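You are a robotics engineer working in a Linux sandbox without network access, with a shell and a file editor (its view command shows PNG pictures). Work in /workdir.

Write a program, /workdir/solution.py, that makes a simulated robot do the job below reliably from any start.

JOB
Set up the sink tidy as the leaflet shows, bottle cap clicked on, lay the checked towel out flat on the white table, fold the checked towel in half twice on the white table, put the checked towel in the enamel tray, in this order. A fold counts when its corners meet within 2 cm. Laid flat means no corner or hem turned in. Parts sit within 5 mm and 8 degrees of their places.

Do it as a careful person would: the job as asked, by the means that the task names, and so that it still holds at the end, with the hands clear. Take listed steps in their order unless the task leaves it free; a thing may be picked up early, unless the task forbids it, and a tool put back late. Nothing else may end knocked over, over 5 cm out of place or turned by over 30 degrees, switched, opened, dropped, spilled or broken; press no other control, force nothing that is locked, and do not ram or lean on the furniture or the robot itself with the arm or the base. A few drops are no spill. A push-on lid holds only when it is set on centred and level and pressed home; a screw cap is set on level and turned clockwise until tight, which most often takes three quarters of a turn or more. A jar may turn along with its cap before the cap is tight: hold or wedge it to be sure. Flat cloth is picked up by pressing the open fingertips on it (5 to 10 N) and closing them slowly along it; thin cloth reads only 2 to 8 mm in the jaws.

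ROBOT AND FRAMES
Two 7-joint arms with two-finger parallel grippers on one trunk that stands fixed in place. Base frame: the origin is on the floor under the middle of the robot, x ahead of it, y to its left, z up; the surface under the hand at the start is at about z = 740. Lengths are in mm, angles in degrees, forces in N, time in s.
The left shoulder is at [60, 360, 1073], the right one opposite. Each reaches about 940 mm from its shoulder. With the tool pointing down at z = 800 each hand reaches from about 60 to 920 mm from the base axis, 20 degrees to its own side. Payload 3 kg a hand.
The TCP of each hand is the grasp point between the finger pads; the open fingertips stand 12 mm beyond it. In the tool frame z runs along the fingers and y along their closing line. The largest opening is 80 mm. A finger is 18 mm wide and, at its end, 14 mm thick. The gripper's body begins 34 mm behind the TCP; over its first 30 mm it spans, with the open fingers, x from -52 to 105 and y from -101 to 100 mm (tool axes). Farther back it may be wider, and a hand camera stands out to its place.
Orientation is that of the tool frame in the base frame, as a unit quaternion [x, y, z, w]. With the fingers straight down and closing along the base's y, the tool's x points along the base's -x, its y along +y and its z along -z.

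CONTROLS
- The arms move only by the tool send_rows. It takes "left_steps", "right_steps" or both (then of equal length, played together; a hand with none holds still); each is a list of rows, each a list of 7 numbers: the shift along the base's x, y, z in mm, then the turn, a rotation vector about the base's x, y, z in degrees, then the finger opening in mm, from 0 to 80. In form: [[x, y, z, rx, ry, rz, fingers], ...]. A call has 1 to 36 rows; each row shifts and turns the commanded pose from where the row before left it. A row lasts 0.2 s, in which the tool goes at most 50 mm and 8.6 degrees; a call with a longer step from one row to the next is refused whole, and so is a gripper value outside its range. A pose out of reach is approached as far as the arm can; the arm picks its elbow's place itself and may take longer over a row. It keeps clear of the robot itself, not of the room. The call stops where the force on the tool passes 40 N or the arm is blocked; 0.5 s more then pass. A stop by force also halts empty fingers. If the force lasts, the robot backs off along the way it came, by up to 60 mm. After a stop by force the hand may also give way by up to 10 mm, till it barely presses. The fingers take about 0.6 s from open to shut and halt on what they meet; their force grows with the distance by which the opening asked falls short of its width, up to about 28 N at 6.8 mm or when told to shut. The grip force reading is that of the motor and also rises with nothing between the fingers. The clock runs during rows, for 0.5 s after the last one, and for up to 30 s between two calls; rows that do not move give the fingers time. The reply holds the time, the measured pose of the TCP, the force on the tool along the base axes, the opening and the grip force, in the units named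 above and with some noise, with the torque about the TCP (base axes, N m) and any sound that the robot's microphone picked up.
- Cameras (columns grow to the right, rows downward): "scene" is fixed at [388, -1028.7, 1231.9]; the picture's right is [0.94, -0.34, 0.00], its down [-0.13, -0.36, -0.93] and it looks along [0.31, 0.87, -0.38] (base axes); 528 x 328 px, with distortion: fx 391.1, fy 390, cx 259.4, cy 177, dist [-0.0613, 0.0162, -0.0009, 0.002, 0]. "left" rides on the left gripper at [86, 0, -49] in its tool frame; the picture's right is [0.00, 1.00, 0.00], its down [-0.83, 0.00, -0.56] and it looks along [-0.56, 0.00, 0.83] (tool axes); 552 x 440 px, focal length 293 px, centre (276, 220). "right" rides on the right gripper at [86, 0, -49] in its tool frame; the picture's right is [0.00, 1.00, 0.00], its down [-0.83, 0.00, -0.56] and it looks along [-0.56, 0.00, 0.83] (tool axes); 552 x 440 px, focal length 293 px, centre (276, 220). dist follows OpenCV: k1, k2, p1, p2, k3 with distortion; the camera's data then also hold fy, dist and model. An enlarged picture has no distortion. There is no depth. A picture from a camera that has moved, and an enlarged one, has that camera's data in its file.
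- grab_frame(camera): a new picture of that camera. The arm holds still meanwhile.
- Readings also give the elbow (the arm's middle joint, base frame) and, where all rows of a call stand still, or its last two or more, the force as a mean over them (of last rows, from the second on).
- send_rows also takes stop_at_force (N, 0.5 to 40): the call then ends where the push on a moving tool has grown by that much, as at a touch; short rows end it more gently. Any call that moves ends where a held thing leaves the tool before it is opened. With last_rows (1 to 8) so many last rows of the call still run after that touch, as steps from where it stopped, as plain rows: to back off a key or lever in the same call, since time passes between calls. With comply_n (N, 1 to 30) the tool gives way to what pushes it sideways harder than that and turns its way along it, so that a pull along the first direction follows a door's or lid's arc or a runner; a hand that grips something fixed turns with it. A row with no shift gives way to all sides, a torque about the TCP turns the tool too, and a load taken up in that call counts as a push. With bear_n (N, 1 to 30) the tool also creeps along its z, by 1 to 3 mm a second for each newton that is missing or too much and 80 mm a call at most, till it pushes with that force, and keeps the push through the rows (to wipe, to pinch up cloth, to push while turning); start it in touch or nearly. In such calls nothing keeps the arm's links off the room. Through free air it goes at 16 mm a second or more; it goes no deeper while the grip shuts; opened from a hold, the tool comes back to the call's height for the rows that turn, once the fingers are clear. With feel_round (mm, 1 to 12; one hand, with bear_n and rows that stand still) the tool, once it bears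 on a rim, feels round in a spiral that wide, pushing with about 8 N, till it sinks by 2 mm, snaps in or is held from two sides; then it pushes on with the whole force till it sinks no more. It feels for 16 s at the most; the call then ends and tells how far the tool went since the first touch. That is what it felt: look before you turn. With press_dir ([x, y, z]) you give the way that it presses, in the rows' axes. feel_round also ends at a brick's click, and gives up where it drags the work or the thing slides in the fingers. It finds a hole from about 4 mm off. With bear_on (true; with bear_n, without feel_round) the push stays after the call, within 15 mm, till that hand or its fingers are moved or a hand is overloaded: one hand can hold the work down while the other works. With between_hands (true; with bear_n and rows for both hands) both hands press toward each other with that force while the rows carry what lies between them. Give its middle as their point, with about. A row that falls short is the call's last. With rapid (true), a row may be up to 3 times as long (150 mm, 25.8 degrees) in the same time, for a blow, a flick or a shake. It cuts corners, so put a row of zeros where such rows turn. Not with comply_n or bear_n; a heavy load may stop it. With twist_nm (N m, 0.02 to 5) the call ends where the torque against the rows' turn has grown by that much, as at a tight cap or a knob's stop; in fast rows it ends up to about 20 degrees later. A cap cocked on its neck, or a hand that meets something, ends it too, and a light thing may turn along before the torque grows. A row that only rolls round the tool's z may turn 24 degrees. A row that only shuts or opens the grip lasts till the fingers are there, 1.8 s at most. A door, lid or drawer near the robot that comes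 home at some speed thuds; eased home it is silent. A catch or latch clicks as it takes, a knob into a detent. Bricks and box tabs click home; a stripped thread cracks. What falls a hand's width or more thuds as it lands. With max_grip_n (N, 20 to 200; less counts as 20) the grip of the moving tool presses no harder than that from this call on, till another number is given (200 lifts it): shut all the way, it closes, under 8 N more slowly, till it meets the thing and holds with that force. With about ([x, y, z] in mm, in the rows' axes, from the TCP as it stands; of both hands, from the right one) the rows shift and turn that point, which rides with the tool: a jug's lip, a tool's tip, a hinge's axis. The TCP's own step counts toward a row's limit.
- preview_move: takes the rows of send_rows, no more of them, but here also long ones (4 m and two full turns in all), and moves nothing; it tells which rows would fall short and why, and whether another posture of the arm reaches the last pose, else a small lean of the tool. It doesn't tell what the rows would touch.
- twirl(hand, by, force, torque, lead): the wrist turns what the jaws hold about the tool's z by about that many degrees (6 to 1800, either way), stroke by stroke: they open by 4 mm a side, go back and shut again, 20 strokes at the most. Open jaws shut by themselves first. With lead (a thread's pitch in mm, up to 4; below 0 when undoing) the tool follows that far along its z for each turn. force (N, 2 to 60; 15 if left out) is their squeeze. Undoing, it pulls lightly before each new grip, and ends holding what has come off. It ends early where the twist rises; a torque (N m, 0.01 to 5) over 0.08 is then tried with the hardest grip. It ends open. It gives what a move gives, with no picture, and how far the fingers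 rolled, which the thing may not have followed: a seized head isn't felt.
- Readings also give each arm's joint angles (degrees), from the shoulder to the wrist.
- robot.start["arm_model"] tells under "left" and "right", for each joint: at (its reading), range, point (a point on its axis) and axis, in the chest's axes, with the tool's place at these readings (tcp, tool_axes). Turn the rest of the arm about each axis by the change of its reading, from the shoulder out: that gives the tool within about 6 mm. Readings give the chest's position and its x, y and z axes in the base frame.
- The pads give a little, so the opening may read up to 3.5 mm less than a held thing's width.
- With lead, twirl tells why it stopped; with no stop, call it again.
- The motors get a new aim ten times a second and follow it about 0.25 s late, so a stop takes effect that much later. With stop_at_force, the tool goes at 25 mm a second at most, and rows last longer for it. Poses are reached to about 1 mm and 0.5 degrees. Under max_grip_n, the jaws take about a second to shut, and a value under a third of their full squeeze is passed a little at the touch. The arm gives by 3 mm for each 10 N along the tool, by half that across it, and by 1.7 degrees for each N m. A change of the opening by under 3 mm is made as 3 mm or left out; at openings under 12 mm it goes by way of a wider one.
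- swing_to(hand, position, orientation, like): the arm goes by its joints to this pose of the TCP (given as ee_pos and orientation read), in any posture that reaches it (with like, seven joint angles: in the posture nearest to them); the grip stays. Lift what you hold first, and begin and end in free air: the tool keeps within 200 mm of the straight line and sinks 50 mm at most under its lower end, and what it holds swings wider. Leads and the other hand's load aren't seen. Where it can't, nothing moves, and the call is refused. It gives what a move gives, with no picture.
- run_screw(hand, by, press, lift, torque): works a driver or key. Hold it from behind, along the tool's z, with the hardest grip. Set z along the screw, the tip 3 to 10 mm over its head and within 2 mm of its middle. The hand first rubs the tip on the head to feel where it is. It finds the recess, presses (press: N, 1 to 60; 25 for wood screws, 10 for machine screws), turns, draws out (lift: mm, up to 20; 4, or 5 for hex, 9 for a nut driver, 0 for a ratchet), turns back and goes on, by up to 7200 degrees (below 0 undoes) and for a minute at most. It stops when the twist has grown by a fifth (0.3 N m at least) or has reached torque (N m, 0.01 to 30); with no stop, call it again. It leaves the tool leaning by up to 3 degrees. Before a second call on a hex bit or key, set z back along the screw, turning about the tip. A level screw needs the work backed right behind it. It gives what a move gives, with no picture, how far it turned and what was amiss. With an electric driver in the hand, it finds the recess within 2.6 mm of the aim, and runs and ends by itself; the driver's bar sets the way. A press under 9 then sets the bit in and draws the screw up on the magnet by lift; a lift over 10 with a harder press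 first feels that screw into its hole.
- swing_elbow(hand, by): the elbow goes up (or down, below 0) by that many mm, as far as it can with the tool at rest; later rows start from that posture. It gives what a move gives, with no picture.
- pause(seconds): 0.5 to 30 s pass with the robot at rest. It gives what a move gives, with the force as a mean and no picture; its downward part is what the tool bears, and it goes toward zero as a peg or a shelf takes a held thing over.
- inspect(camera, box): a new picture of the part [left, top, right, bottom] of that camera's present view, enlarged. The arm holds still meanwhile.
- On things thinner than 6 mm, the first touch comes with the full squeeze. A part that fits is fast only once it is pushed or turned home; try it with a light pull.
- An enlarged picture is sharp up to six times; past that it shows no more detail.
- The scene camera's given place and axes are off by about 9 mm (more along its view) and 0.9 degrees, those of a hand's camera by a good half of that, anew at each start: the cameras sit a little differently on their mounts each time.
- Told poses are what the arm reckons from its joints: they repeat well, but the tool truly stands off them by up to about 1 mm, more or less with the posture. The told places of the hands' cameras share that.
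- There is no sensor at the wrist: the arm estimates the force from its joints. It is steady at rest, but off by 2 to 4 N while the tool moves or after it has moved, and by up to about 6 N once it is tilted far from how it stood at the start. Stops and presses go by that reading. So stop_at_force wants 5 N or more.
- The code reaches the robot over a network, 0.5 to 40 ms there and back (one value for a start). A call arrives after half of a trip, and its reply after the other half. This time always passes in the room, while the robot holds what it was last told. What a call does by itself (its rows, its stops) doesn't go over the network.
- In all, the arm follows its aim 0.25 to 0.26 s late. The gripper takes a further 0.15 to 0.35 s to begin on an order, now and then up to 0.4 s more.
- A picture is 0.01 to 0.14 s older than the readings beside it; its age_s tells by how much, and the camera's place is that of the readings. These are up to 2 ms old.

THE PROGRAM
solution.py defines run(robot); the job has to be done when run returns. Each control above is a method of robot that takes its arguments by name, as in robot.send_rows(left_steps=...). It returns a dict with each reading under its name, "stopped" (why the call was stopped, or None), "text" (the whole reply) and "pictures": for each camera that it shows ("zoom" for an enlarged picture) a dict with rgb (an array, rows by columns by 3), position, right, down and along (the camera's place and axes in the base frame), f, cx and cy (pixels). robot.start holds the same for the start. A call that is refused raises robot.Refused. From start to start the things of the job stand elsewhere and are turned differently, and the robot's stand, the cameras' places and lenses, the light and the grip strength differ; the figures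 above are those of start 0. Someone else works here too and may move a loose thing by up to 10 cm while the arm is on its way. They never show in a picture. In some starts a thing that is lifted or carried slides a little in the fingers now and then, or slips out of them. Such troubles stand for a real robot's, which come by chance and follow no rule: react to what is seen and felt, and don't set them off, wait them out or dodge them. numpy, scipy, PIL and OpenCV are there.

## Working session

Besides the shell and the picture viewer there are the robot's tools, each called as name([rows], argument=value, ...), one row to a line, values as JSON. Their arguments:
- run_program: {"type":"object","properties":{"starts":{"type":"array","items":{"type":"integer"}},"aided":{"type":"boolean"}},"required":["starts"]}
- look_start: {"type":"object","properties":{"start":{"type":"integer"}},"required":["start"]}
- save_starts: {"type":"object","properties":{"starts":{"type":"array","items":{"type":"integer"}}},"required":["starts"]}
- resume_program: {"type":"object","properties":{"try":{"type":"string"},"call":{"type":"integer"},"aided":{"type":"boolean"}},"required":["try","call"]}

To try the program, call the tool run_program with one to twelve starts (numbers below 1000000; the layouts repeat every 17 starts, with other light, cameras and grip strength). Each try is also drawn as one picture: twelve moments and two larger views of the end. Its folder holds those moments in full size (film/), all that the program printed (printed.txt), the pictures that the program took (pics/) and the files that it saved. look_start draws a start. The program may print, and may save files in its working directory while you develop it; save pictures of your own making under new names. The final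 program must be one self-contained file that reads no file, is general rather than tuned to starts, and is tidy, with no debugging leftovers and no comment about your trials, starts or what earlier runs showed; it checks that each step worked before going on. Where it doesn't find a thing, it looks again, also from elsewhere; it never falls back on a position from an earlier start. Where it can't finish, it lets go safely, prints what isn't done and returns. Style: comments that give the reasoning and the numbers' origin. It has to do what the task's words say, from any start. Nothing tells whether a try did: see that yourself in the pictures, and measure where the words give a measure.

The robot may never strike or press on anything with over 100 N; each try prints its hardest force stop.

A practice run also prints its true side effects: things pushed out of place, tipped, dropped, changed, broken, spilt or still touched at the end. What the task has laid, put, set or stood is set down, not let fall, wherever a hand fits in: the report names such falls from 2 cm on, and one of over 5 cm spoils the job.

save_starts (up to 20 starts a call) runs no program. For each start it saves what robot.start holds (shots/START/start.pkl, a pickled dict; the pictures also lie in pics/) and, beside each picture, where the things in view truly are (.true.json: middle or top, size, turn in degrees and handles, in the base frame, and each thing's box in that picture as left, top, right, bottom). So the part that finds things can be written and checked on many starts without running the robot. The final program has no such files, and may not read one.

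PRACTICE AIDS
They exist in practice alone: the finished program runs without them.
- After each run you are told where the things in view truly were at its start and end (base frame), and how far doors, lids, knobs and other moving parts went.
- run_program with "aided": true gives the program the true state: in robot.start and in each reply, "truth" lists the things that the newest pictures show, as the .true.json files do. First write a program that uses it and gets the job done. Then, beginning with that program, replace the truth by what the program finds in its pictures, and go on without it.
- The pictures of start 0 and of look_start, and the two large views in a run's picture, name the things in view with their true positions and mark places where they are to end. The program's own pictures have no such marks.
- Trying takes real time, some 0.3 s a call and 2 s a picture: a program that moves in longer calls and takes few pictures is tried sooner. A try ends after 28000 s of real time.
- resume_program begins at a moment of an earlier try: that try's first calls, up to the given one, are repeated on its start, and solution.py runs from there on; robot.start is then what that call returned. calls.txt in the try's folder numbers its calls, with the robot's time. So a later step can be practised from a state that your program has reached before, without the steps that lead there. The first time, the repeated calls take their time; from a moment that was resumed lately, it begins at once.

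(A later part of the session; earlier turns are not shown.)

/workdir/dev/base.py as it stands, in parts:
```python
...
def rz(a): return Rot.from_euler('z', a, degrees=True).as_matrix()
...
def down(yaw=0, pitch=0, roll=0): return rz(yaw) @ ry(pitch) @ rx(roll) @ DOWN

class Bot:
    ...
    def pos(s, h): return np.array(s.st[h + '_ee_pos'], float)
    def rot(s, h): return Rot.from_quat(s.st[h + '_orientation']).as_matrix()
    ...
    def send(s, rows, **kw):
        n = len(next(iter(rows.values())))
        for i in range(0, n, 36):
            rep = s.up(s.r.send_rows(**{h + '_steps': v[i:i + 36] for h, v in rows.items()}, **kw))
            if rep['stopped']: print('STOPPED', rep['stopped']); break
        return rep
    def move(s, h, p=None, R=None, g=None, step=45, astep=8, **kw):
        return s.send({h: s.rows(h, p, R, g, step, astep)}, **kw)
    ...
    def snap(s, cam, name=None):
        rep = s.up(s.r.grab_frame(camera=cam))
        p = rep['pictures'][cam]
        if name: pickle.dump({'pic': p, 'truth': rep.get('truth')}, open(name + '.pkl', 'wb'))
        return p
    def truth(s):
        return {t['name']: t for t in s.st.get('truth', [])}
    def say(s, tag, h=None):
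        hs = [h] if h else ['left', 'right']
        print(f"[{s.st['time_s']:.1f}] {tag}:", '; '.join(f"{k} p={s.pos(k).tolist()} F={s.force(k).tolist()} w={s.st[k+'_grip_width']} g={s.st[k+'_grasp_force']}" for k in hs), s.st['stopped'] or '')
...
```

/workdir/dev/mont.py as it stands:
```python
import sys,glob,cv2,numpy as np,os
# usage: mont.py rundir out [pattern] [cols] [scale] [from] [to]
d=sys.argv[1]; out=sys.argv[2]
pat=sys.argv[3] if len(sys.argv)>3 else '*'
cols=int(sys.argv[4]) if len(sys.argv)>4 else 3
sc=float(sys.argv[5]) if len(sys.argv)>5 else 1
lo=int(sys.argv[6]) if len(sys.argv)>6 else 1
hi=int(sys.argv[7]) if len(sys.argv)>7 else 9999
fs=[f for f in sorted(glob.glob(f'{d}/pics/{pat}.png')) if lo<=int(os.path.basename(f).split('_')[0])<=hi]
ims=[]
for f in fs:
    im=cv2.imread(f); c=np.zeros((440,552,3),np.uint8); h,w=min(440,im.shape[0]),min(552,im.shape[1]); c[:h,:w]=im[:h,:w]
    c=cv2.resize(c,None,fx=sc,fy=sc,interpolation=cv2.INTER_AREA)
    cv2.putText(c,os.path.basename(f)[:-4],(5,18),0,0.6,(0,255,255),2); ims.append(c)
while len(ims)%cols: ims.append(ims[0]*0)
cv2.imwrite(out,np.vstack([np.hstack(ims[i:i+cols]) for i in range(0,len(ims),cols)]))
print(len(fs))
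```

View /workdir/tmp/a.png

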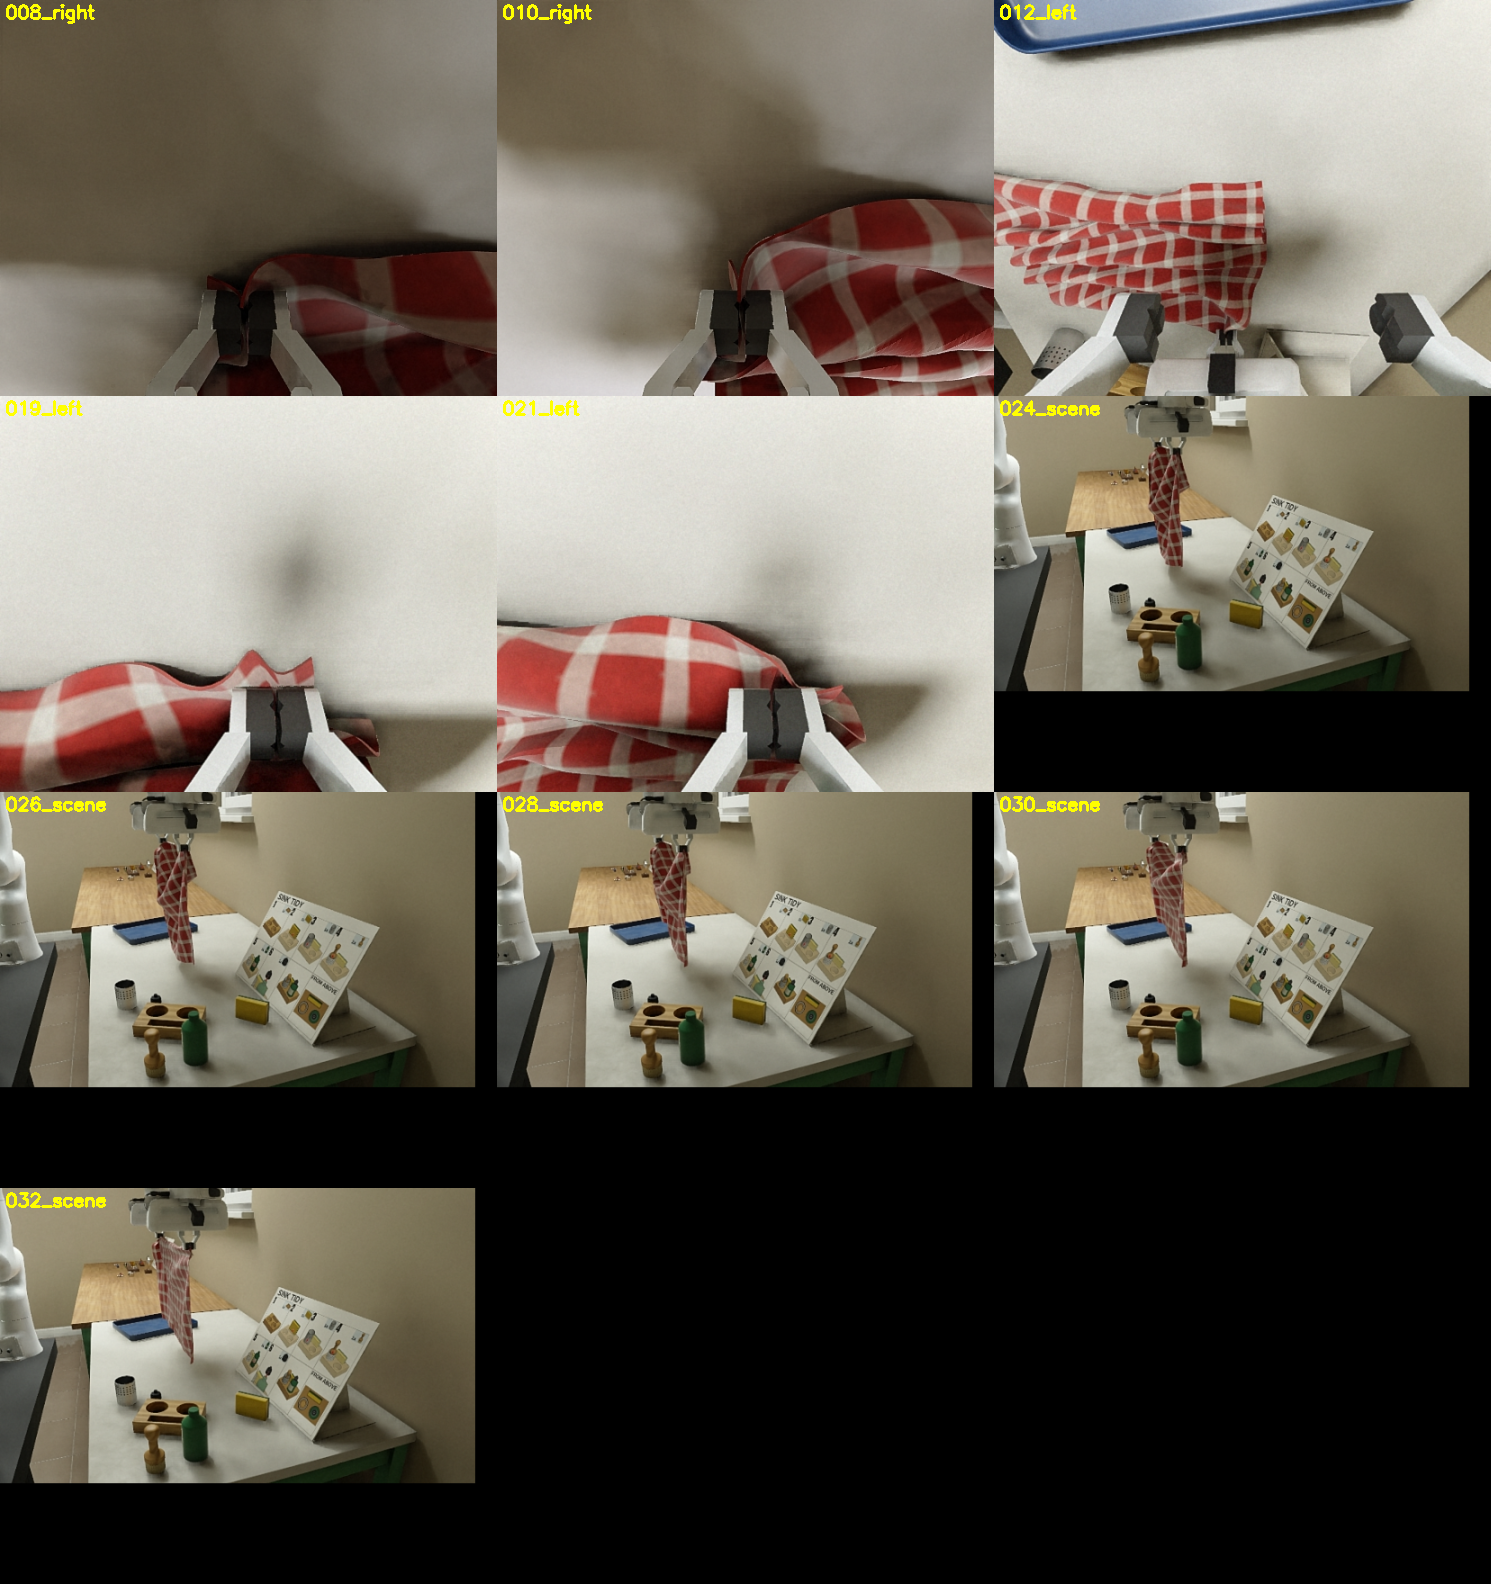

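```bash
cd /workdir; cat > dev/layouts.py <<'EOF'
import json,glob,numpy as np,cv2
def layout(i):
    T={}
    for f in glob.glob(f'/workdir/shots/{i}/pics/*.true.json'):
        for t in json.load(open(f))['things']: T[t['name']]=t
    return T
def rect(c,s,yaw):
    a=np.radians(yaw); u=np.array([np.cos(a),np.sin(a)]); v=np.array([-u[1],u[0]])
    return np.array([np.array(c[:2])+i*s[0]/2*u+j*s[1]/2*v for i,j in((-1,-1),(1,-1),(1,1),(-1,1))])
def sep(A,B):
    best=-1e9
    for P in (A,B):
        for k in range(2):
            e=P[k+1]-P[k]; n=np.array([-e[1],e[0]])/np.linalg.norm(e)
            a=A@n;b=B@n; best=max(best,a.min()-b.max(),b.min()-a.max())
    return best
if __name__=='__main__':
    ims=[]
    for i in range(17):
        T=layout(i); im=np.full((330,440,3),255,np.uint8)
        px=lambda P:np.int32(np.c_[(720-P[:,1])/3.1,(1220-P[:,0])/3.1])
        obs=[]
        for n,t in T.items():
            if 'own_corners' in t: cv2.polylines(im,[px(np.array(t['own_corners'])[:,:2])],True,(0,0,255)); continue
            if n=='towel tray' and 'enamel tray' in T: continue
            P=rect(t.get('centre',t.get('top')),t['size'],t['yaw'])
            big=n in('sink tidy','sink tidy leaflet','enamel tray','towel tray')
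            cv2.polylines(im,[px(P)],True,(0,0,0) if big else (180,180,180))
            if big: obs.append(P)
            if n=='white table': x0=P[:,0].min()
        out=[]
        for name,angs,col in(('y',range(60,121,5),(0,160,0)),('x',range(-30,31,5),(255,0,0))):
            best=(-1e9,)
            for a in angs:
                for x in range(450,800,10):
                    for y in range(-100,300,10):
                        P=rect((x,y),(500,330),a)
                        s=min([sep(P,o) for o in obs]+[P[:,0].min()-x0, 960-np.linalg.norm(P,axis=1).max()+20])
                        if s>best[0]: best=(s,x,y,a,P)
            out.append((name,round(best[0]),*best[1:4])); cv2.polylines(im,[px(best[4])],True,col,2)
        print(i,x0,out,[ (T[k].get('centre'),T[k]['yaw']) for k in T if 'leaflet' in k], len(obs))
        cv2.putText(im,str(i),(5,25),0,0.8,(0,0,0),2); ims.append(im)
    ims+= [ims[0]*0+255]*3
    cv2.imwrite('/workdir/tmp/a.png',np.vstack([np.hstack(ims[r*4:r*4+4]) for r in range(5)]))
EOF
python3 dev/layouts.py
```

```text
0 310.0 [('y', 21, 590, 40, 65), ('x', 47, 640, 140, 10)] [([865.0, -258.0, 873.0], -86.0)] 3
1 410.0 [('y', 59, 680, 50, 100), ('x', 26, 690, 0, 0)] [] 2
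2 410.0 [('y', -9, 770, 140, 100), ('x', 20, 680, 70, 0)] [] 2
3 410.0 [('y', -7, 790, 0, 90), ('x', 20, 680, 60, 0)] [] 2
4 410.0 [('y', 5, 770, -60, 85), ('x', 26, 690, 0, 0)] [] 2
5 310.0 [('y', 57, 540, 0, 90), ('x', 24, 650, 120, 5)] [([869.0, -265.0, 873.0], -87.0)] 3
6 260.0 [('y', 32, 500, 30, 100), ('x', 25, 640, 190, 20)] [([842.0, -181.0, 873.0], -84.0)] 3
7 360.0 [('y', 31, 690, -50, 105), ('x', 49, 660, -30, 0)] [] 2
8 410.0 [('y', 28, 720, -60, 80), ('x', 26, 690, 0, 0)] [] 2
9 310.0 [('y', -59, 460, 60, 80), ('x', 0, 570, 50, 0)] [([891.0, -318.0, 873.0], -80.0)] 3
10 460.0 [('y', -11, 750, 30, 105), ('x', 0, 710, -20, 0)] [] 2
11 360.0 [('y', 36, 570, -10, 90), ('x', 40, 670, 70, 5)] [([900.0, -331.0, 873.0], -83.0)] 3
12 360.0 [('y', 83, 690, -70, 85), ('x', 50, 660, -20, 0)] [] 2
13 260.0 [('y', 21, 510, -40, 85), ('x', 17, 590, 90, 20)] [([820.0, -266.0, 873.0], -98.0)] 3
14 360.0 [('y', 51, 650, -40, 95), ('x', 50, 660, -20, 0)] [] 2
15 360.0 [('y', 86, 690, -10, 90), ('x', 50, 660, -20, 0)] [] 2
16 310.0 [('y', -3, 520, 20, 80), ('x', 0, 560, -60, 0)] [([910.0, -220.0, 873.0], -90.0)] 3
```

View /workdir/tmp/a.png

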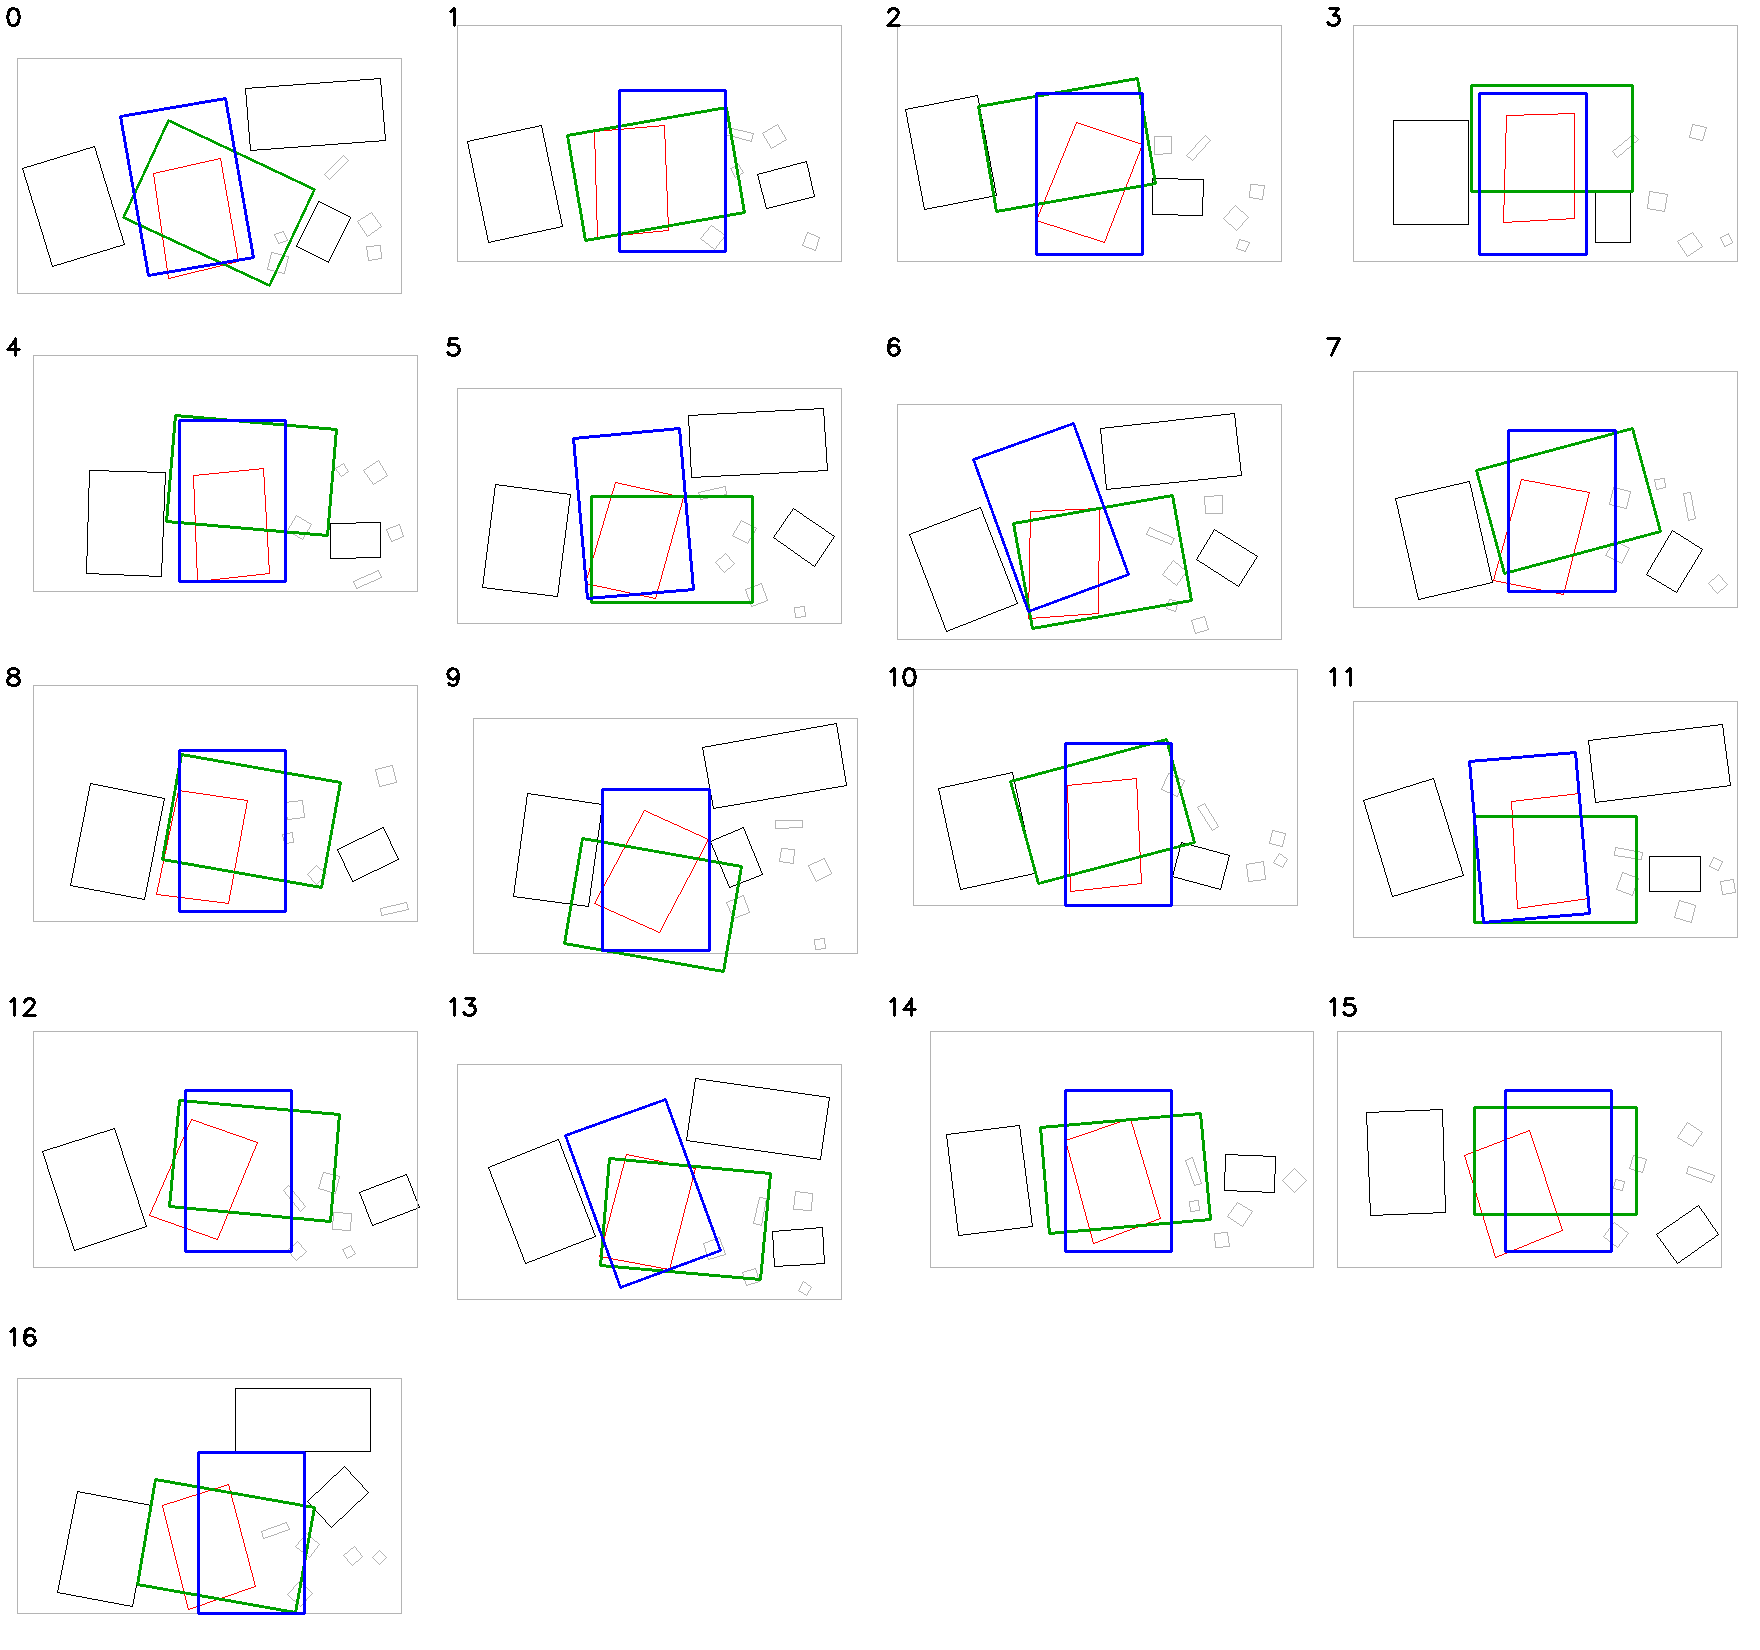

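```bash
cd /workdir; python3 -c "
import cv2,numpy as np,json
d='runs/003_start0/pics/'
im=cv2.imread(d+'006_zoom.png'); c=json.load(open(d+'006_zoom.json'))
P=np.array(c['position']);R=np.array([c['right'],c['down'],c['along']])
a=np.radians(154);u=np.array([np.cos(a),np.sin(a),0]);v=np.array([-u[1],u[0],0])
s=6
X,Y=np.meshgrid(np.arange(-100*s,100*s)/s,-np.arange(-75*s,75*s)/s)
W=np.array([501,-283,772])+X[...,None]*u+Y[...,None]*v
q=(W-P)@R.T
o=cv2.remap(im,np.float32(q[...,0]/q[...,2]*c['f']+c['cx']-.5),np.float32(q[...,1]/q[...,2]*c['f']+c['cy']-.5),cv2.INTER_CUBIC)
for k in range(0,1200,60): cv2.line(o,(k,0),(k,12),(0,0,255))
for k in range(30,900,60): cv2.line(o,(0,k),(12,k),(0,0,255))
cv2.imwrite('tmp/a.png',o)
"
```

```text
(no output)
```

View /workdir/tmp/a.png

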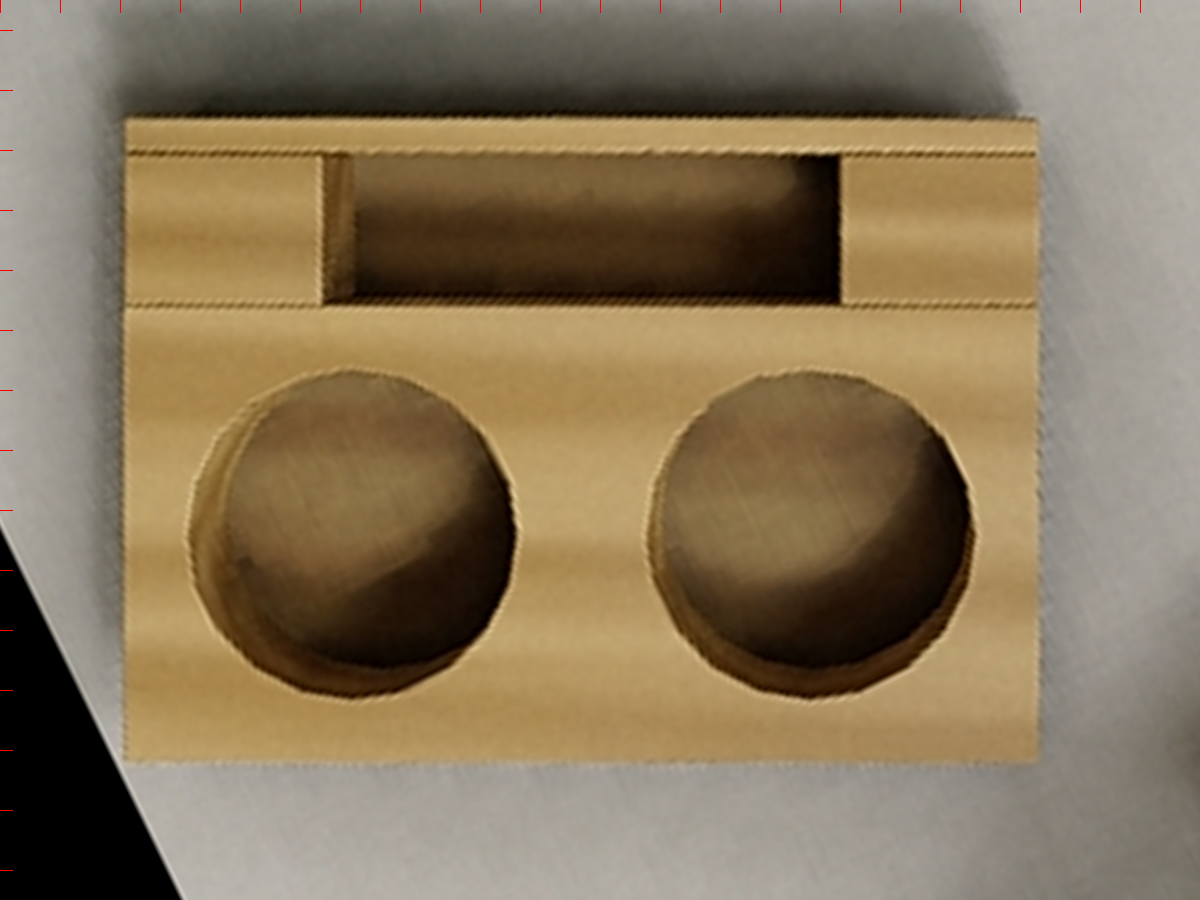

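```bash
cd /workdir; cat >> dev/base.py <<'EOF'
    def yaw(s, h):
        x = s.rot(h) @ [0, 1, 0]
        a = np.degrees(np.arctan2(x[1], x[0])) - 90
        mid = 60 if h == 'right' else -60
        return (a - mid + 180) % 360 - 180 + mid
    def go(s, h, p, yaw=None, pitch=0, g=None, fine=False, step=45, **kw):
        y0 = s.yaw(h)
        if yaw is None: yaw = y0
        R0 = s.rot(h); p0 = s.pos(h); p = np.array(p, float)
        T0 = rz(-y0) @ R0; T1 = down(0, pitch)
        w = Rot.from_matrix(T1 @ T0.T).as_rotvec(degrees=True)
        n = int(max(1, np.ceil(np.linalg.norm(p - p0) / step), np.ceil(np.hypot(abs(yaw - y0), np.linalg.norm(w)) / 8)))
        if g is not None: s.grip[h] = g
        rows = []; Rp = R0
        for i in range(1, n + 1):
            R = rz(y0 + (yaw - y0) * i / n) @ Rot.from_rotvec(w * i / n, degrees=True).as_matrix() @ T0
            rows.append([*map(float, (p - p0) / n), *map(float, Rot.from_matrix(R @ Rp.T).as_rotvec(degrees=True)), float(s.grip[h])]); Rp = R
        rep = s.send({h: rows}, **kw)
        if fine:
            for k in range(3):
                e = p - s.pos(h); print('   err', e.round(1), Rot.from_matrix(down(yaw, pitch) @ s.rot(h).T).as_rotvec(degrees=True).round(2))
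                if np.linalg.norm(e) < 0.35: break
                rep = s.move(h, p, down(yaw, pitch))
        return rep
    def grip_to(s, h, g, **kw):
        s.grip[h] = g
        return s.send({h: [[0] * 6 + [float(g)]]}, **kw)
EOF
cat > dev/e3.py <<'EOF'
def run(robot):
    b = Bot(robot); h = 'right'
    def look(name, p, yaw, pitch):
        b.go(h, p, yaw, pitch); b.snap(h, name)
    look('o1', [640, -330, 1100], 0, 34)
    T = b.truth()
    t = T['sink tidy']; c = np.array(t['centre']); a = t['yaw']
    wrap = lambda y: (y + 100) % 360 - 100
    web = c + rz(a) @ [0, -16, 0]
    gy = (a + 90 + 30) % 180 - 30
    b.go(h, [*web[:2], 900], gy, g=45, fine=True); b.snap(h, 'web')
    b.go(h, [*web[:2], 768], gy); b.grip_to(h, 0); b.say('web', h)
    b.go(h, [*web[:2], 900], gy); b.snap(h, 'web2'); print(b.truth().get('sink tidy')); b.say('up', h)
    b.go(h, [680, -520, 900], gy + 80)
    b.go(h, [680, -520, 775]); print(b.truth().get('sink tidy'))
    b.go(h, [680, -520, 760], stop_at_force=6, step=4); b.say('down', h)
    b.grip_to(h, 45); b.go(h, [680, -520, 900])
    look('o2', [660, -400, 1100], 0, 34)
    T = b.truth(); t = T['sink tidy']; c = np.array(t['centre']); a = t['yaw']; print(t)
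    def part(name, seat, zg, w, gy, dy, depth, **kw):
        p = np.array(T[name]['centre'])[:2]
        b.go(h, [*p, 930], gy, g=w, fine=True); b.snap(h, name + '_a')
        b.go(h, [*p, zg], gy, fine=True); b.snap(h, name + '_b')
        b.grip_to(h, 0); b.say(name, h)
        b.go(h, [*p, zg + 130], gy); b.snap(h, name + '_c'); print(b.truth().get(name)); b.say('up', h)
        q = (c + rz(a) @ [*seat, 0])[:2]
        b.go(h, [*q, zg + 130], gy + dy)
        b.go(h, [*q, zg + depth + 6], gy + dy, fine=True); b.snap(h, name + '_d'); print(b.truth().get(name), q)
        b.go(h, [*q, zg], gy + dy, stop_at_force=8, step=4); b.say('in', h); print(b.truth().get(name))
        return q
    def leave(w):
        b.grip_to(h, w); b.go(h, [*b.pos(h)[:2], 950])
    sy = (T['dish sponge']['yaw'] + 30) % 180 - 30
    d = wrap(sy + a - T['dish sponge']['yaw']) - sy
    part('dish sponge', (0, 36), 792, 45, sy, d, 32); leave(40)
    part('brush cup', (-39, -16), 800, 76, (a + 90) % 180, 0, 32); leave(64)
    part('pot brush', (-39, -16), 828, 60, (a + 90) % 180, 0, 76); leave(45)
    d = (a - T['soap bottle']['yaw'] + 180) % 360 - 180
    part('soap bottle', (39, -16), 850, 50, 60 - d / 2, d, 32); leave(45)
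    look('o3', [660, -400, 1100], 0, 34); print(b.truth())
    # tray
    b.go('left', [600, 300, 1050], 0, 34); b.snap('left', 'tray')
    t = b.truth()['enamel tray']; c = np.array(t['centre']); a = t['yaw']
    p = c + rz(a) @ [116, 0, 0]
    b.go('left', [*p[:2], 800], a + 90, g=30); b.go('left', [*p[:2], 763]); b.grip_to('left', 0); b.say('tray', 'left')
    b.go('left', [p[0], p[1] + 150, 763], step=15); b.say('tray', 'left'); b.grip_to('left', 30)
    b.go('left', [600, 400, 1050], 0, 34); b.snap('left', 'tray2'); print(b.truth())
EOF
cat dev/base.py dev/e3.py > solution.py
```

```text
(no output)
```

run_program(starts=[3], aided=true)

```text
start 3: the program ran to its end; ended at 141 s after 111 calls; force stops 0; side effects: none; picture: runs/005_start3/film.png
truly, at the start (base frame, mm): sink tidy middle [547.0, -189.0, 756.0], turned -180.0 degrees; dish sponge middle [768.0, -227.0, 769.0], turned 130.0 degrees; brush cup middle [463.0, -427.0, 773.0], turned 123.0 degrees; pot brush middle [809.0, -451.0, 790.0], turned 165.0 degrees; soap bottle middle [595.0, -325.0, 797.0], turned 81.0 degrees; bottle cap middle [475.0, -540.0, 753.0], turned -65.0 degrees; checked towel middle [700.0, 41.0, 753.0], its own corners [[542.0, -70.0, 741.0], [868.0, -70.0, 741.0], [861.0, 141.0, 743.0], [530.0, 152.0, 741.0]], 39% lying open; white table top [775.0, 20.0, 740.0], turned 90.0 degrees; towel tray top [685.0, 376.0, 744.0], turned -90.0 degrees; enamel tray middle [685.0, 376.0, 754.0], turned -90.0 degrees
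truly, at the end (base frame, mm): sink tidy middle [695.0, -522.0, 756.0], turned -100.0 degrees; dish sponge middle [729.0, -527.0, 775.0], turned -100.0 degrees; brush cup middle [687.0, -480.0, 779.0], turned 124.0 degrees; pot brush middle [687.0, -480.0, 800.0], turned 165.0 degrees; soap bottle middle [672.0, -556.0, 803.0], turned -101.0 degrees; bottle cap middle [475.0, -540.0, 753.0], turned -65.0 degrees; checked towel middle [700.0, 41.0, 753.0], its own corners [[542.0, -70.0, 741.0], [868.0, -70.0, 741.0], [861.0, 141.0, 743.0], [530.0, 152.0, 741.0]], 39% lying open; enamel tray middle [685.0, 525.0, 754.0], turned -90.0 degrees; sink tidy leaflet middle [1004.0, -308.0, 873.0], turned -93.0 degrees
, -70.0, 741.0], [861.0, 141.0, 743.0], [531.0, 160.0, 754.0]], 'top_z': 781.0, 'own_corners': [[542.0, -70.0, 741.0], [868.0, -70.0, 741.0], [861.0, 141.0, 743.0], [530.0, 152.0, 741.0]], 'lies_open': 0.39}, 'white table': {'name': 'white table', 'top': [775.0, 20.0, 740.0], 'size': [1190.0, 730.0], 'yaw': 90.0}, 'towel tray': {'name': 'towel tray', 'top': [685.0, 376.0, 744.0], 'size': [229.0, 314.0], 'yaw': -90.0}, 'enamel tray': {'name': 'enamel tray', 'centre': [685.0, 376.0, 754.0], 'size': [235.0, 320.0, 28.0], 'yaw': -90.0, 'tilt': 0, 'foot_top_z': [740.0, 768.0]}, 'sink tidy leaflet': {'name': 'sink tidy leaflet', 'centre': [1004.0, -308.0, 873.0], 'size': [420.0, 193.0, 265.0], 'yaw': -93.0, 'tilt': 0, 'foot_top_z': [740.0, 1005.0]}}
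[135.5] tray: left p=[685.1, 260.6, 763.3] F=[1.5, 0.2, -0.6] w=2.9 g=23.1 
[138.1] tray: left p=[685.4, 409.3, 763.5] F=[1.9, -0.2, -0.4] w=2.9 g=23.4 
{'sink tidy': {'name': 'sink tidy', 'centre': [695.0, -522.0, 756.0], 'size': [156.0, 110.0, 32.0], 'yaw': -100.0, 'tilt': 0, 'foot_top_z': [740.0, 772.0]}, 'dish sponge': {'name': 'dish sponge', 'centre': [729.0, -527.0, 775.0], 'size': [84.0, 23.0, 58.0], 'yaw': -100.0, 'tilt': 0, 'foot_top_z': [746.0, 804.0]}, 'brush cup': {'name': 'brush cup', 'centre': [687.0, -480.0, 779.0], 'size': [54.0, 54.0, 66.0], 'yaw': 124.0, 'tilt': 0, 'foot_top_z': [746.0, 812.0]}, 'pot brush': {'name': 'pot brush', 'centre': [687.0, -480.0, 800.0], 'size': [42.0, 42.0, 101.0], 'yaw': 165.0, 'tilt': 0, 'foot_top_z': [750.0, 851.0]}, 'soap bottle': {'name': 'soap bottle', 'centre': [672.0, -556.0, 803.0], 'size': [54.0, 54.0, 114.0], 'yaw': -101.0, 'tilt': 0, 'foot_top_z': [746.0, 860.0]}, 'bottle cap': {'name': 'bottle cap', 'centre': [475.0, -540.0, 753.0], 'size': [30.0, 30.0, 27.0], 'yaw': -65.0, 'tilt': 0, 'foot_top_z': [740.0, 767.0]}, 'checked towel': {'name': 'checked towel', 'centre': [700.0, 41.0, 753.0], 'corners': [[542.0, -70.0, 741.0], [868.0, -70.0, 741.0], [861.0, 141.0, 743.0], [531.0, 160.0, 754.0]], 'top_z': 781.0, 'own_corners': [[542.0, -70.0, 741.0], [868.0, -70.0, 741.0], [861.0, 141.0, 743.0], [530.0, 152.0, 741.0]], 'lies_open': 0.39}, 'enamel tray': {'name': 'enamel tray', 'centre': [685.0, 525.0, 754.0], 'size': [235.0, 320.0, 28.0], 'yaw': -90.0, 'tilt': 0, 'foot_top_z': [740.0, 768.0]}, 'sink tidy leaflet': {'name': 'sink tidy leaflet', 'centre': [1004.0, -308.0, 873.0], 'size': [420.0, 193.0, 265.0], 'yaw': -93.0, 'tilt': 0, 'foot_top_z': [740.0, 1005.0]}}
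```

```bash
cd /workdir; d=$(ls -d runs/* | tail -1); echo $d; ls $d; cut -c1-330 $d/printed.txt | grep -v '^STOPPED' | head -90
```

```text
runs/005_start3
brush cup_a.pkl
brush cup_b.pkl
brush cup_c.pkl
brush cup_d.pkl
calls.txt
dish sponge_a.pkl
dish sponge_b.pkl
dish sponge_c.pkl
dish sponge_d.pkl
film
film.png
o1.pkl
o2.pkl
o3.pkl
pics
pot brush_a.pkl
pot brush_b.pkl
pot brush_c.pkl
pot brush_d.pkl
printed.txt
soap bottle_a.pkl
soap bottle_b.pkl
soap bottle_c.pkl
soap bottle_d.pkl
solution.py
tray.pkl
tray2.pkl
web.pkl
web2.pkl
   err [ 1.6 -1.  -1.1] [-0.08  0.08 -0.16]
   err [-0.9  1.1  0.2] [ 0.32 -0.16 -0.  ]
   err [ 0.3 -0.6  0.5] [-0.08  0.08 -0.  ]
[10.0] web: right p=[546.6, -173.3, 767.8] F=[0.2, -2.5, -0.7] w=22.0 g=23.4 
{'name': 'sink tidy', 'centre': [546.0, -189.0, 888.0], 'size': [156.0, 110.0, 32.0], 'yaw': -180.0, 'tilt': 0, 'foot_top_z': [871.0, 904.0]}
[11.3] up: right p=[547.0, -172.8, 899.6] F=[-0.6, -2.1, -2.3] w=22.0 g=22.9 
{'name': 'sink tidy', 'centre': [695.0, -522.0, 764.0], 'size': [156.0, 110.0, 32.0], 'yaw': -100.0, 'tilt': 0, 'foot_top_z': [748.0, 780.0]}
[16.4] down: right p=[679.3, -520.0, 767.8] F=[0.2, -1.7, -1.8] w=22.0 g=23.0 stopped in row 4 (right hand): the force on the tool changed by as much as was asked; the commanded pose now lies on the row's line, as far along as the tool got
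{'name': 'sink tidy', 'centre': [695.0, -522.0, 756.0], 'size': [156.0, 110.0, 32.0], 'yaw': -100.0, 'tilt': 0, 'foot_top_z': [740.0, 772.0]}
   err [ 0.8 -0.3 -1. ] [-0.2  -0.16  0.05]
   err [0.1 0.9 0.4] [0.1  0.21 0.05]
   err [-0.4 -0.3  0.3] [-0.05 -0.1   0.05]
   err [ 0.6 -0.3 -1.5] [ 0.1  -0.05 -0.46]
   err [0.  0.7 0.7] [ 0.1  -0.05  0.05]
   err [-0.7 -0.5  0.4] [ 0.1  -0.05  0.05]
[35.1] dish sponge: right p=[767.5, -226.7, 792.1] F=[-0.2, -0.1, 0.2] w=14.9 g=23.4 
{'name': 'dish sponge', 'centre': [771.0, -226.0, 897.0], 'size': [84.0, 23.0, 58.0], 'yaw': 130.0, 'tilt': 10, 'foot_top_z': [866.0, 928.0]}
[36.2] up: right p=[768.0, -228.0, 922.2] F=[1.5, -0.1, -1.3] w=13.0 g=22.9 
   err [-0.1  0.5  0.8] [ 0.15 -0.18  0.3 ]
   err [-0.1 -0.1  0. ] [-0.07  0.09 -0.18]
{'name': 'dish sponge', 'centre': [729.0, -526.0, 804.0], 'size': [84.0, 23.0, 58.0], 'yaw': -100.0, 'tilt': 3, 'foot_top_z': [774.0, 833.0]} [ 730.45307911 -528.2513344 ]
[47.2] in: right p=[730.2, -528.8, 801.4] F=[0.7, -0.4, 0.9] w=12.8 g=23.0 stopped in row 10 (right hand): the force on the tool changed by as much as was asked; the commanded pose now lies on the row's line, as far along as the tool got
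{'name': 'dish sponge', 'centre': [729.0, -527.0, 775.0], 'size': [84.0, 23.0, 58.0], 'yaw': -100.0, 'tilt': 3, 'foot_top_z': [746.0, 805.0]}
   err [-1.9 -0.6  0.3] [ 0.24  0.09 -0.6 ]
   err [ 0.1 -0.2  0.3] [ 0.11 -0.01  0.55]
   err [ 0.  -0.2  0.2] [-0.47 -0.07 -0.13]
   err [-0.3  0.2  0.1] [ 0.1  -0.12 -0.02]
   err [0.  0.5 0. ] [ 0.12  0.1  -0.02]
   err [-0.1  0.5  0. ] [ 0.12  0.1  -0.02]
[63.3] brush cup: right p=[463.0, -426.2, 800.3] F=[0.0, -1.1, -0.3] w=52.0 g=22.7 
{'name': 'brush cup', 'centre': [463.0, -427.0, 902.0], 'size': [54.0, 54.0, 66.0], 'yaw': 124.0, 'tilt': 0, 'foot_top_z': [869.0, 935.0]}
[64.4] up: right p=[462.5, -426.9, 929.6] F=[0.0, -1.5, -2.0] w=52.0 g=23.0 
   err [-0.3  0.1 -0.8] [-0.09  0.24  0.1 ]
   err [-0.2 -0.5  1.4] [0.  0.  0.1]
   err [ 0.5  0.3 -0.7] [0.  0.  0.1]
{'name': 'brush cup', 'centre': [686.0, -480.0, 811.0], 'size': [54.0, 54.0, 66.0], 'yaw': 124.0, 'tilt': 0, 'foot_top_z': [778.0, 844.0]} [ 686.01535488 -480.81412679]
[72.2] in: right p=[687.0, -480.7, 806.4] F=[1.3, -1.1, 0.4] w=52.0 g=22.7 stopped in row 10 (right hand): the force on the tool changed by as much as was asked; the commanded pose now lies on the row's line, as far along as the tool got
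{'name': 'brush cup', 'centre': [687.0, -480.0, 779.0], 'size': [54.0, 54.0, 66.0], 'yaw': 124.0, 'tilt': 0, 'foot_top_z': [746.0, 812.0]}
   err [0.  1.2 0.7] [-0.1   0.12 -0.02]
   err [-0.1 -1.3  0. ] [-0.1   0.12 -0.02]
   err [ 0.3 -0.5  0.2] [ 0.32 -0.26 -0.02]
   err [-0.4  1.1 -0.6] [ 0.01  0.11 -0.02]
   err [ 1.2 -0.1  0.9] [ 0.01  0.11 -0.02]
   err [-0.8 -0.4 -1.1] [ 0.01  0.11 -0.02]
[84.5] pot brush: right p=[808.6, -451.2, 827.8] F=[0.9, -0.6, 1.8] w=29.3 g=23.1 
{'name': 'pot brush', 'centre': [809.0, -450.0, 920.0], 'size': [42.0, 42.0, 101.0], 'yaw': 165.0, 'tilt': 0, 'foot_top_z': [869.0, 971.0]}
[85.8] up: right p=[808.5, -450.4, 957.4] F=[0.0, -1.0, -0.7] w=29.3 g=22.5 
   err [ 1.1  0.5 -0.7] [ 0.03  0.34 -0.02]
   err [ 0.6 -0.4  0. ] [ 0.46 -0.04 -0.02]
   err [-0.2  0.5  0.3] [-0.35 -0.08  0.55]
{'name': 'pot brush', 'centre': [687.0, -481.0, 872.0], 'size': [42.0, 42.0, 101.0], 'yaw': 165.0, 'tilt': 0, 'foot_top_z': [821.0, 923.0]} [ 686.01535488 -480.81412679]
[96.1] in: right p=[686.4, -480.3, 837.9] F=[0.0, -2.0, -0.1] w=29.3 g=22.6 stopped in row 20 (right hand): the force on the tool changed by as much as was asked; the commanded pose now lies on the row's line, as far along as the tool got
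{'name': 'pot brush', 'centre': [687.0, -480.0, 801.0], 'size': [42.0, 42.0, 101.0], 'yaw': 165.0, 'tilt': 0, 'foot_top_z': [750.0, 851.0]}
   err [-1.2  1.   0.4] [0.25 0.05 0.05]
   err [ 0.4 -0.4 -0.2] [-0.06 -0.22  0.05]
   err [-0.5  0.1 -0.1] [0.14 0.08 0.05]
   err [0.  0.3 0.1] [-0.47  0.01  0.05]
[109.5] soap bottle: right p=[595.7, -325.0, 852.5] F=[0.1, -0.3, 5.2] w=21.8 g=23.1 
{'name': 'soap bottle', 'centre': [594.0, -324.0, 922.0], 'size': [54.0, 54.0, 114.0], 'yaw': 81.0, 'tilt': 0, 'foot_top_z': [865.0, 980.0]}
[111.4] up: right p=[595.1, -323.7, 977.8] F=[-0.5, -1.1, -3.1] w=21.8 g=22.8 
   err [0.7 0.7 0.1] [-0.25 -0.05  0.24]
   err [-0.9 -0.6 -0.4] [ 0.33 -0.09 -0.12]
   err [ 0.2  0.5 -0.1] [-0.19  0.17 -0.12]
{'name': 'soap bottle', 'centre': [671.0, -557.0, 832.0], 'size': [54.0, 54.0, 114.0], 'yaw': -100.0, 'tilt': 0, 'foot_top_z': [774.0, 889.0]} [ 672.47079702 -557.62913152]
[123.3] in: right p=[672.8, -557.7, 858.6] F=[0.5, -0.9, 1.7] w=21.8 g=23.1 stopped in row 10 (right hand): the force on the tool changed by as much as was asked; the commanded pose now lies on the row's line, as far along as the tool got
{'name': 'soap bottle', 'centre': [672.0, -557.0, 803.0], 'size': [54.0, 54.0, 114.0], 'yaw': -101.0, 'tilt': 0, 'foot_top_z': [746.0, 860.0]}
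{'sink tidy': {'name': 'sink tidy', 'centre': [695.0, -522.0, 756.0], 'size': [156.0, 110.0, 32.0], 'yaw': -100.0, 'tilt': 0, 'foot_top_z': [740.0, 772.0]}, 'dish sponge': {'name': 'dish sponge', 'centre': [729.0, -527.0, 775.0], 'size': [84.0, 23.0, 58.0], 'yaw': -100.0, 'tilt': 0, 'foot_top_z': [746.0, 804.0]}, 'brush cup': {'
[135.5] tray: left p=[685.1, 260.6, 763.3] F=[1.5, 0.2, -0.6] w=2.9 g=23.1 
[138.1] tray: left p=[685.4, 409.3, 763.5] F=[1.9, -0.2, -0.4] w=2.9 g=23.4 
{'sink tidy': {'name': 'sink tidy', 'centre': [695.0, -522.0, 756.0], 'size': [156.0, 110.0, 32.0], 'yaw': -100.0, 'tilt': 0, 'foot_top_z': [740.0, 772.0]}, 'dish sponge': {'name': 'dish sponge', 'centre': [729.0, -527.0, 775.0], 'size': [84.0, 23.0, 58.0], 'yaw': -100.0, 'tilt': 0, 'foot_top_z': [746.0, 804.0]}, 'brush cup': {'
```

```bash
cd /workdir; python3 dev/mont.py runs/005_start3 tmp/a.png '*' 5 0.62
```

```text
23
```

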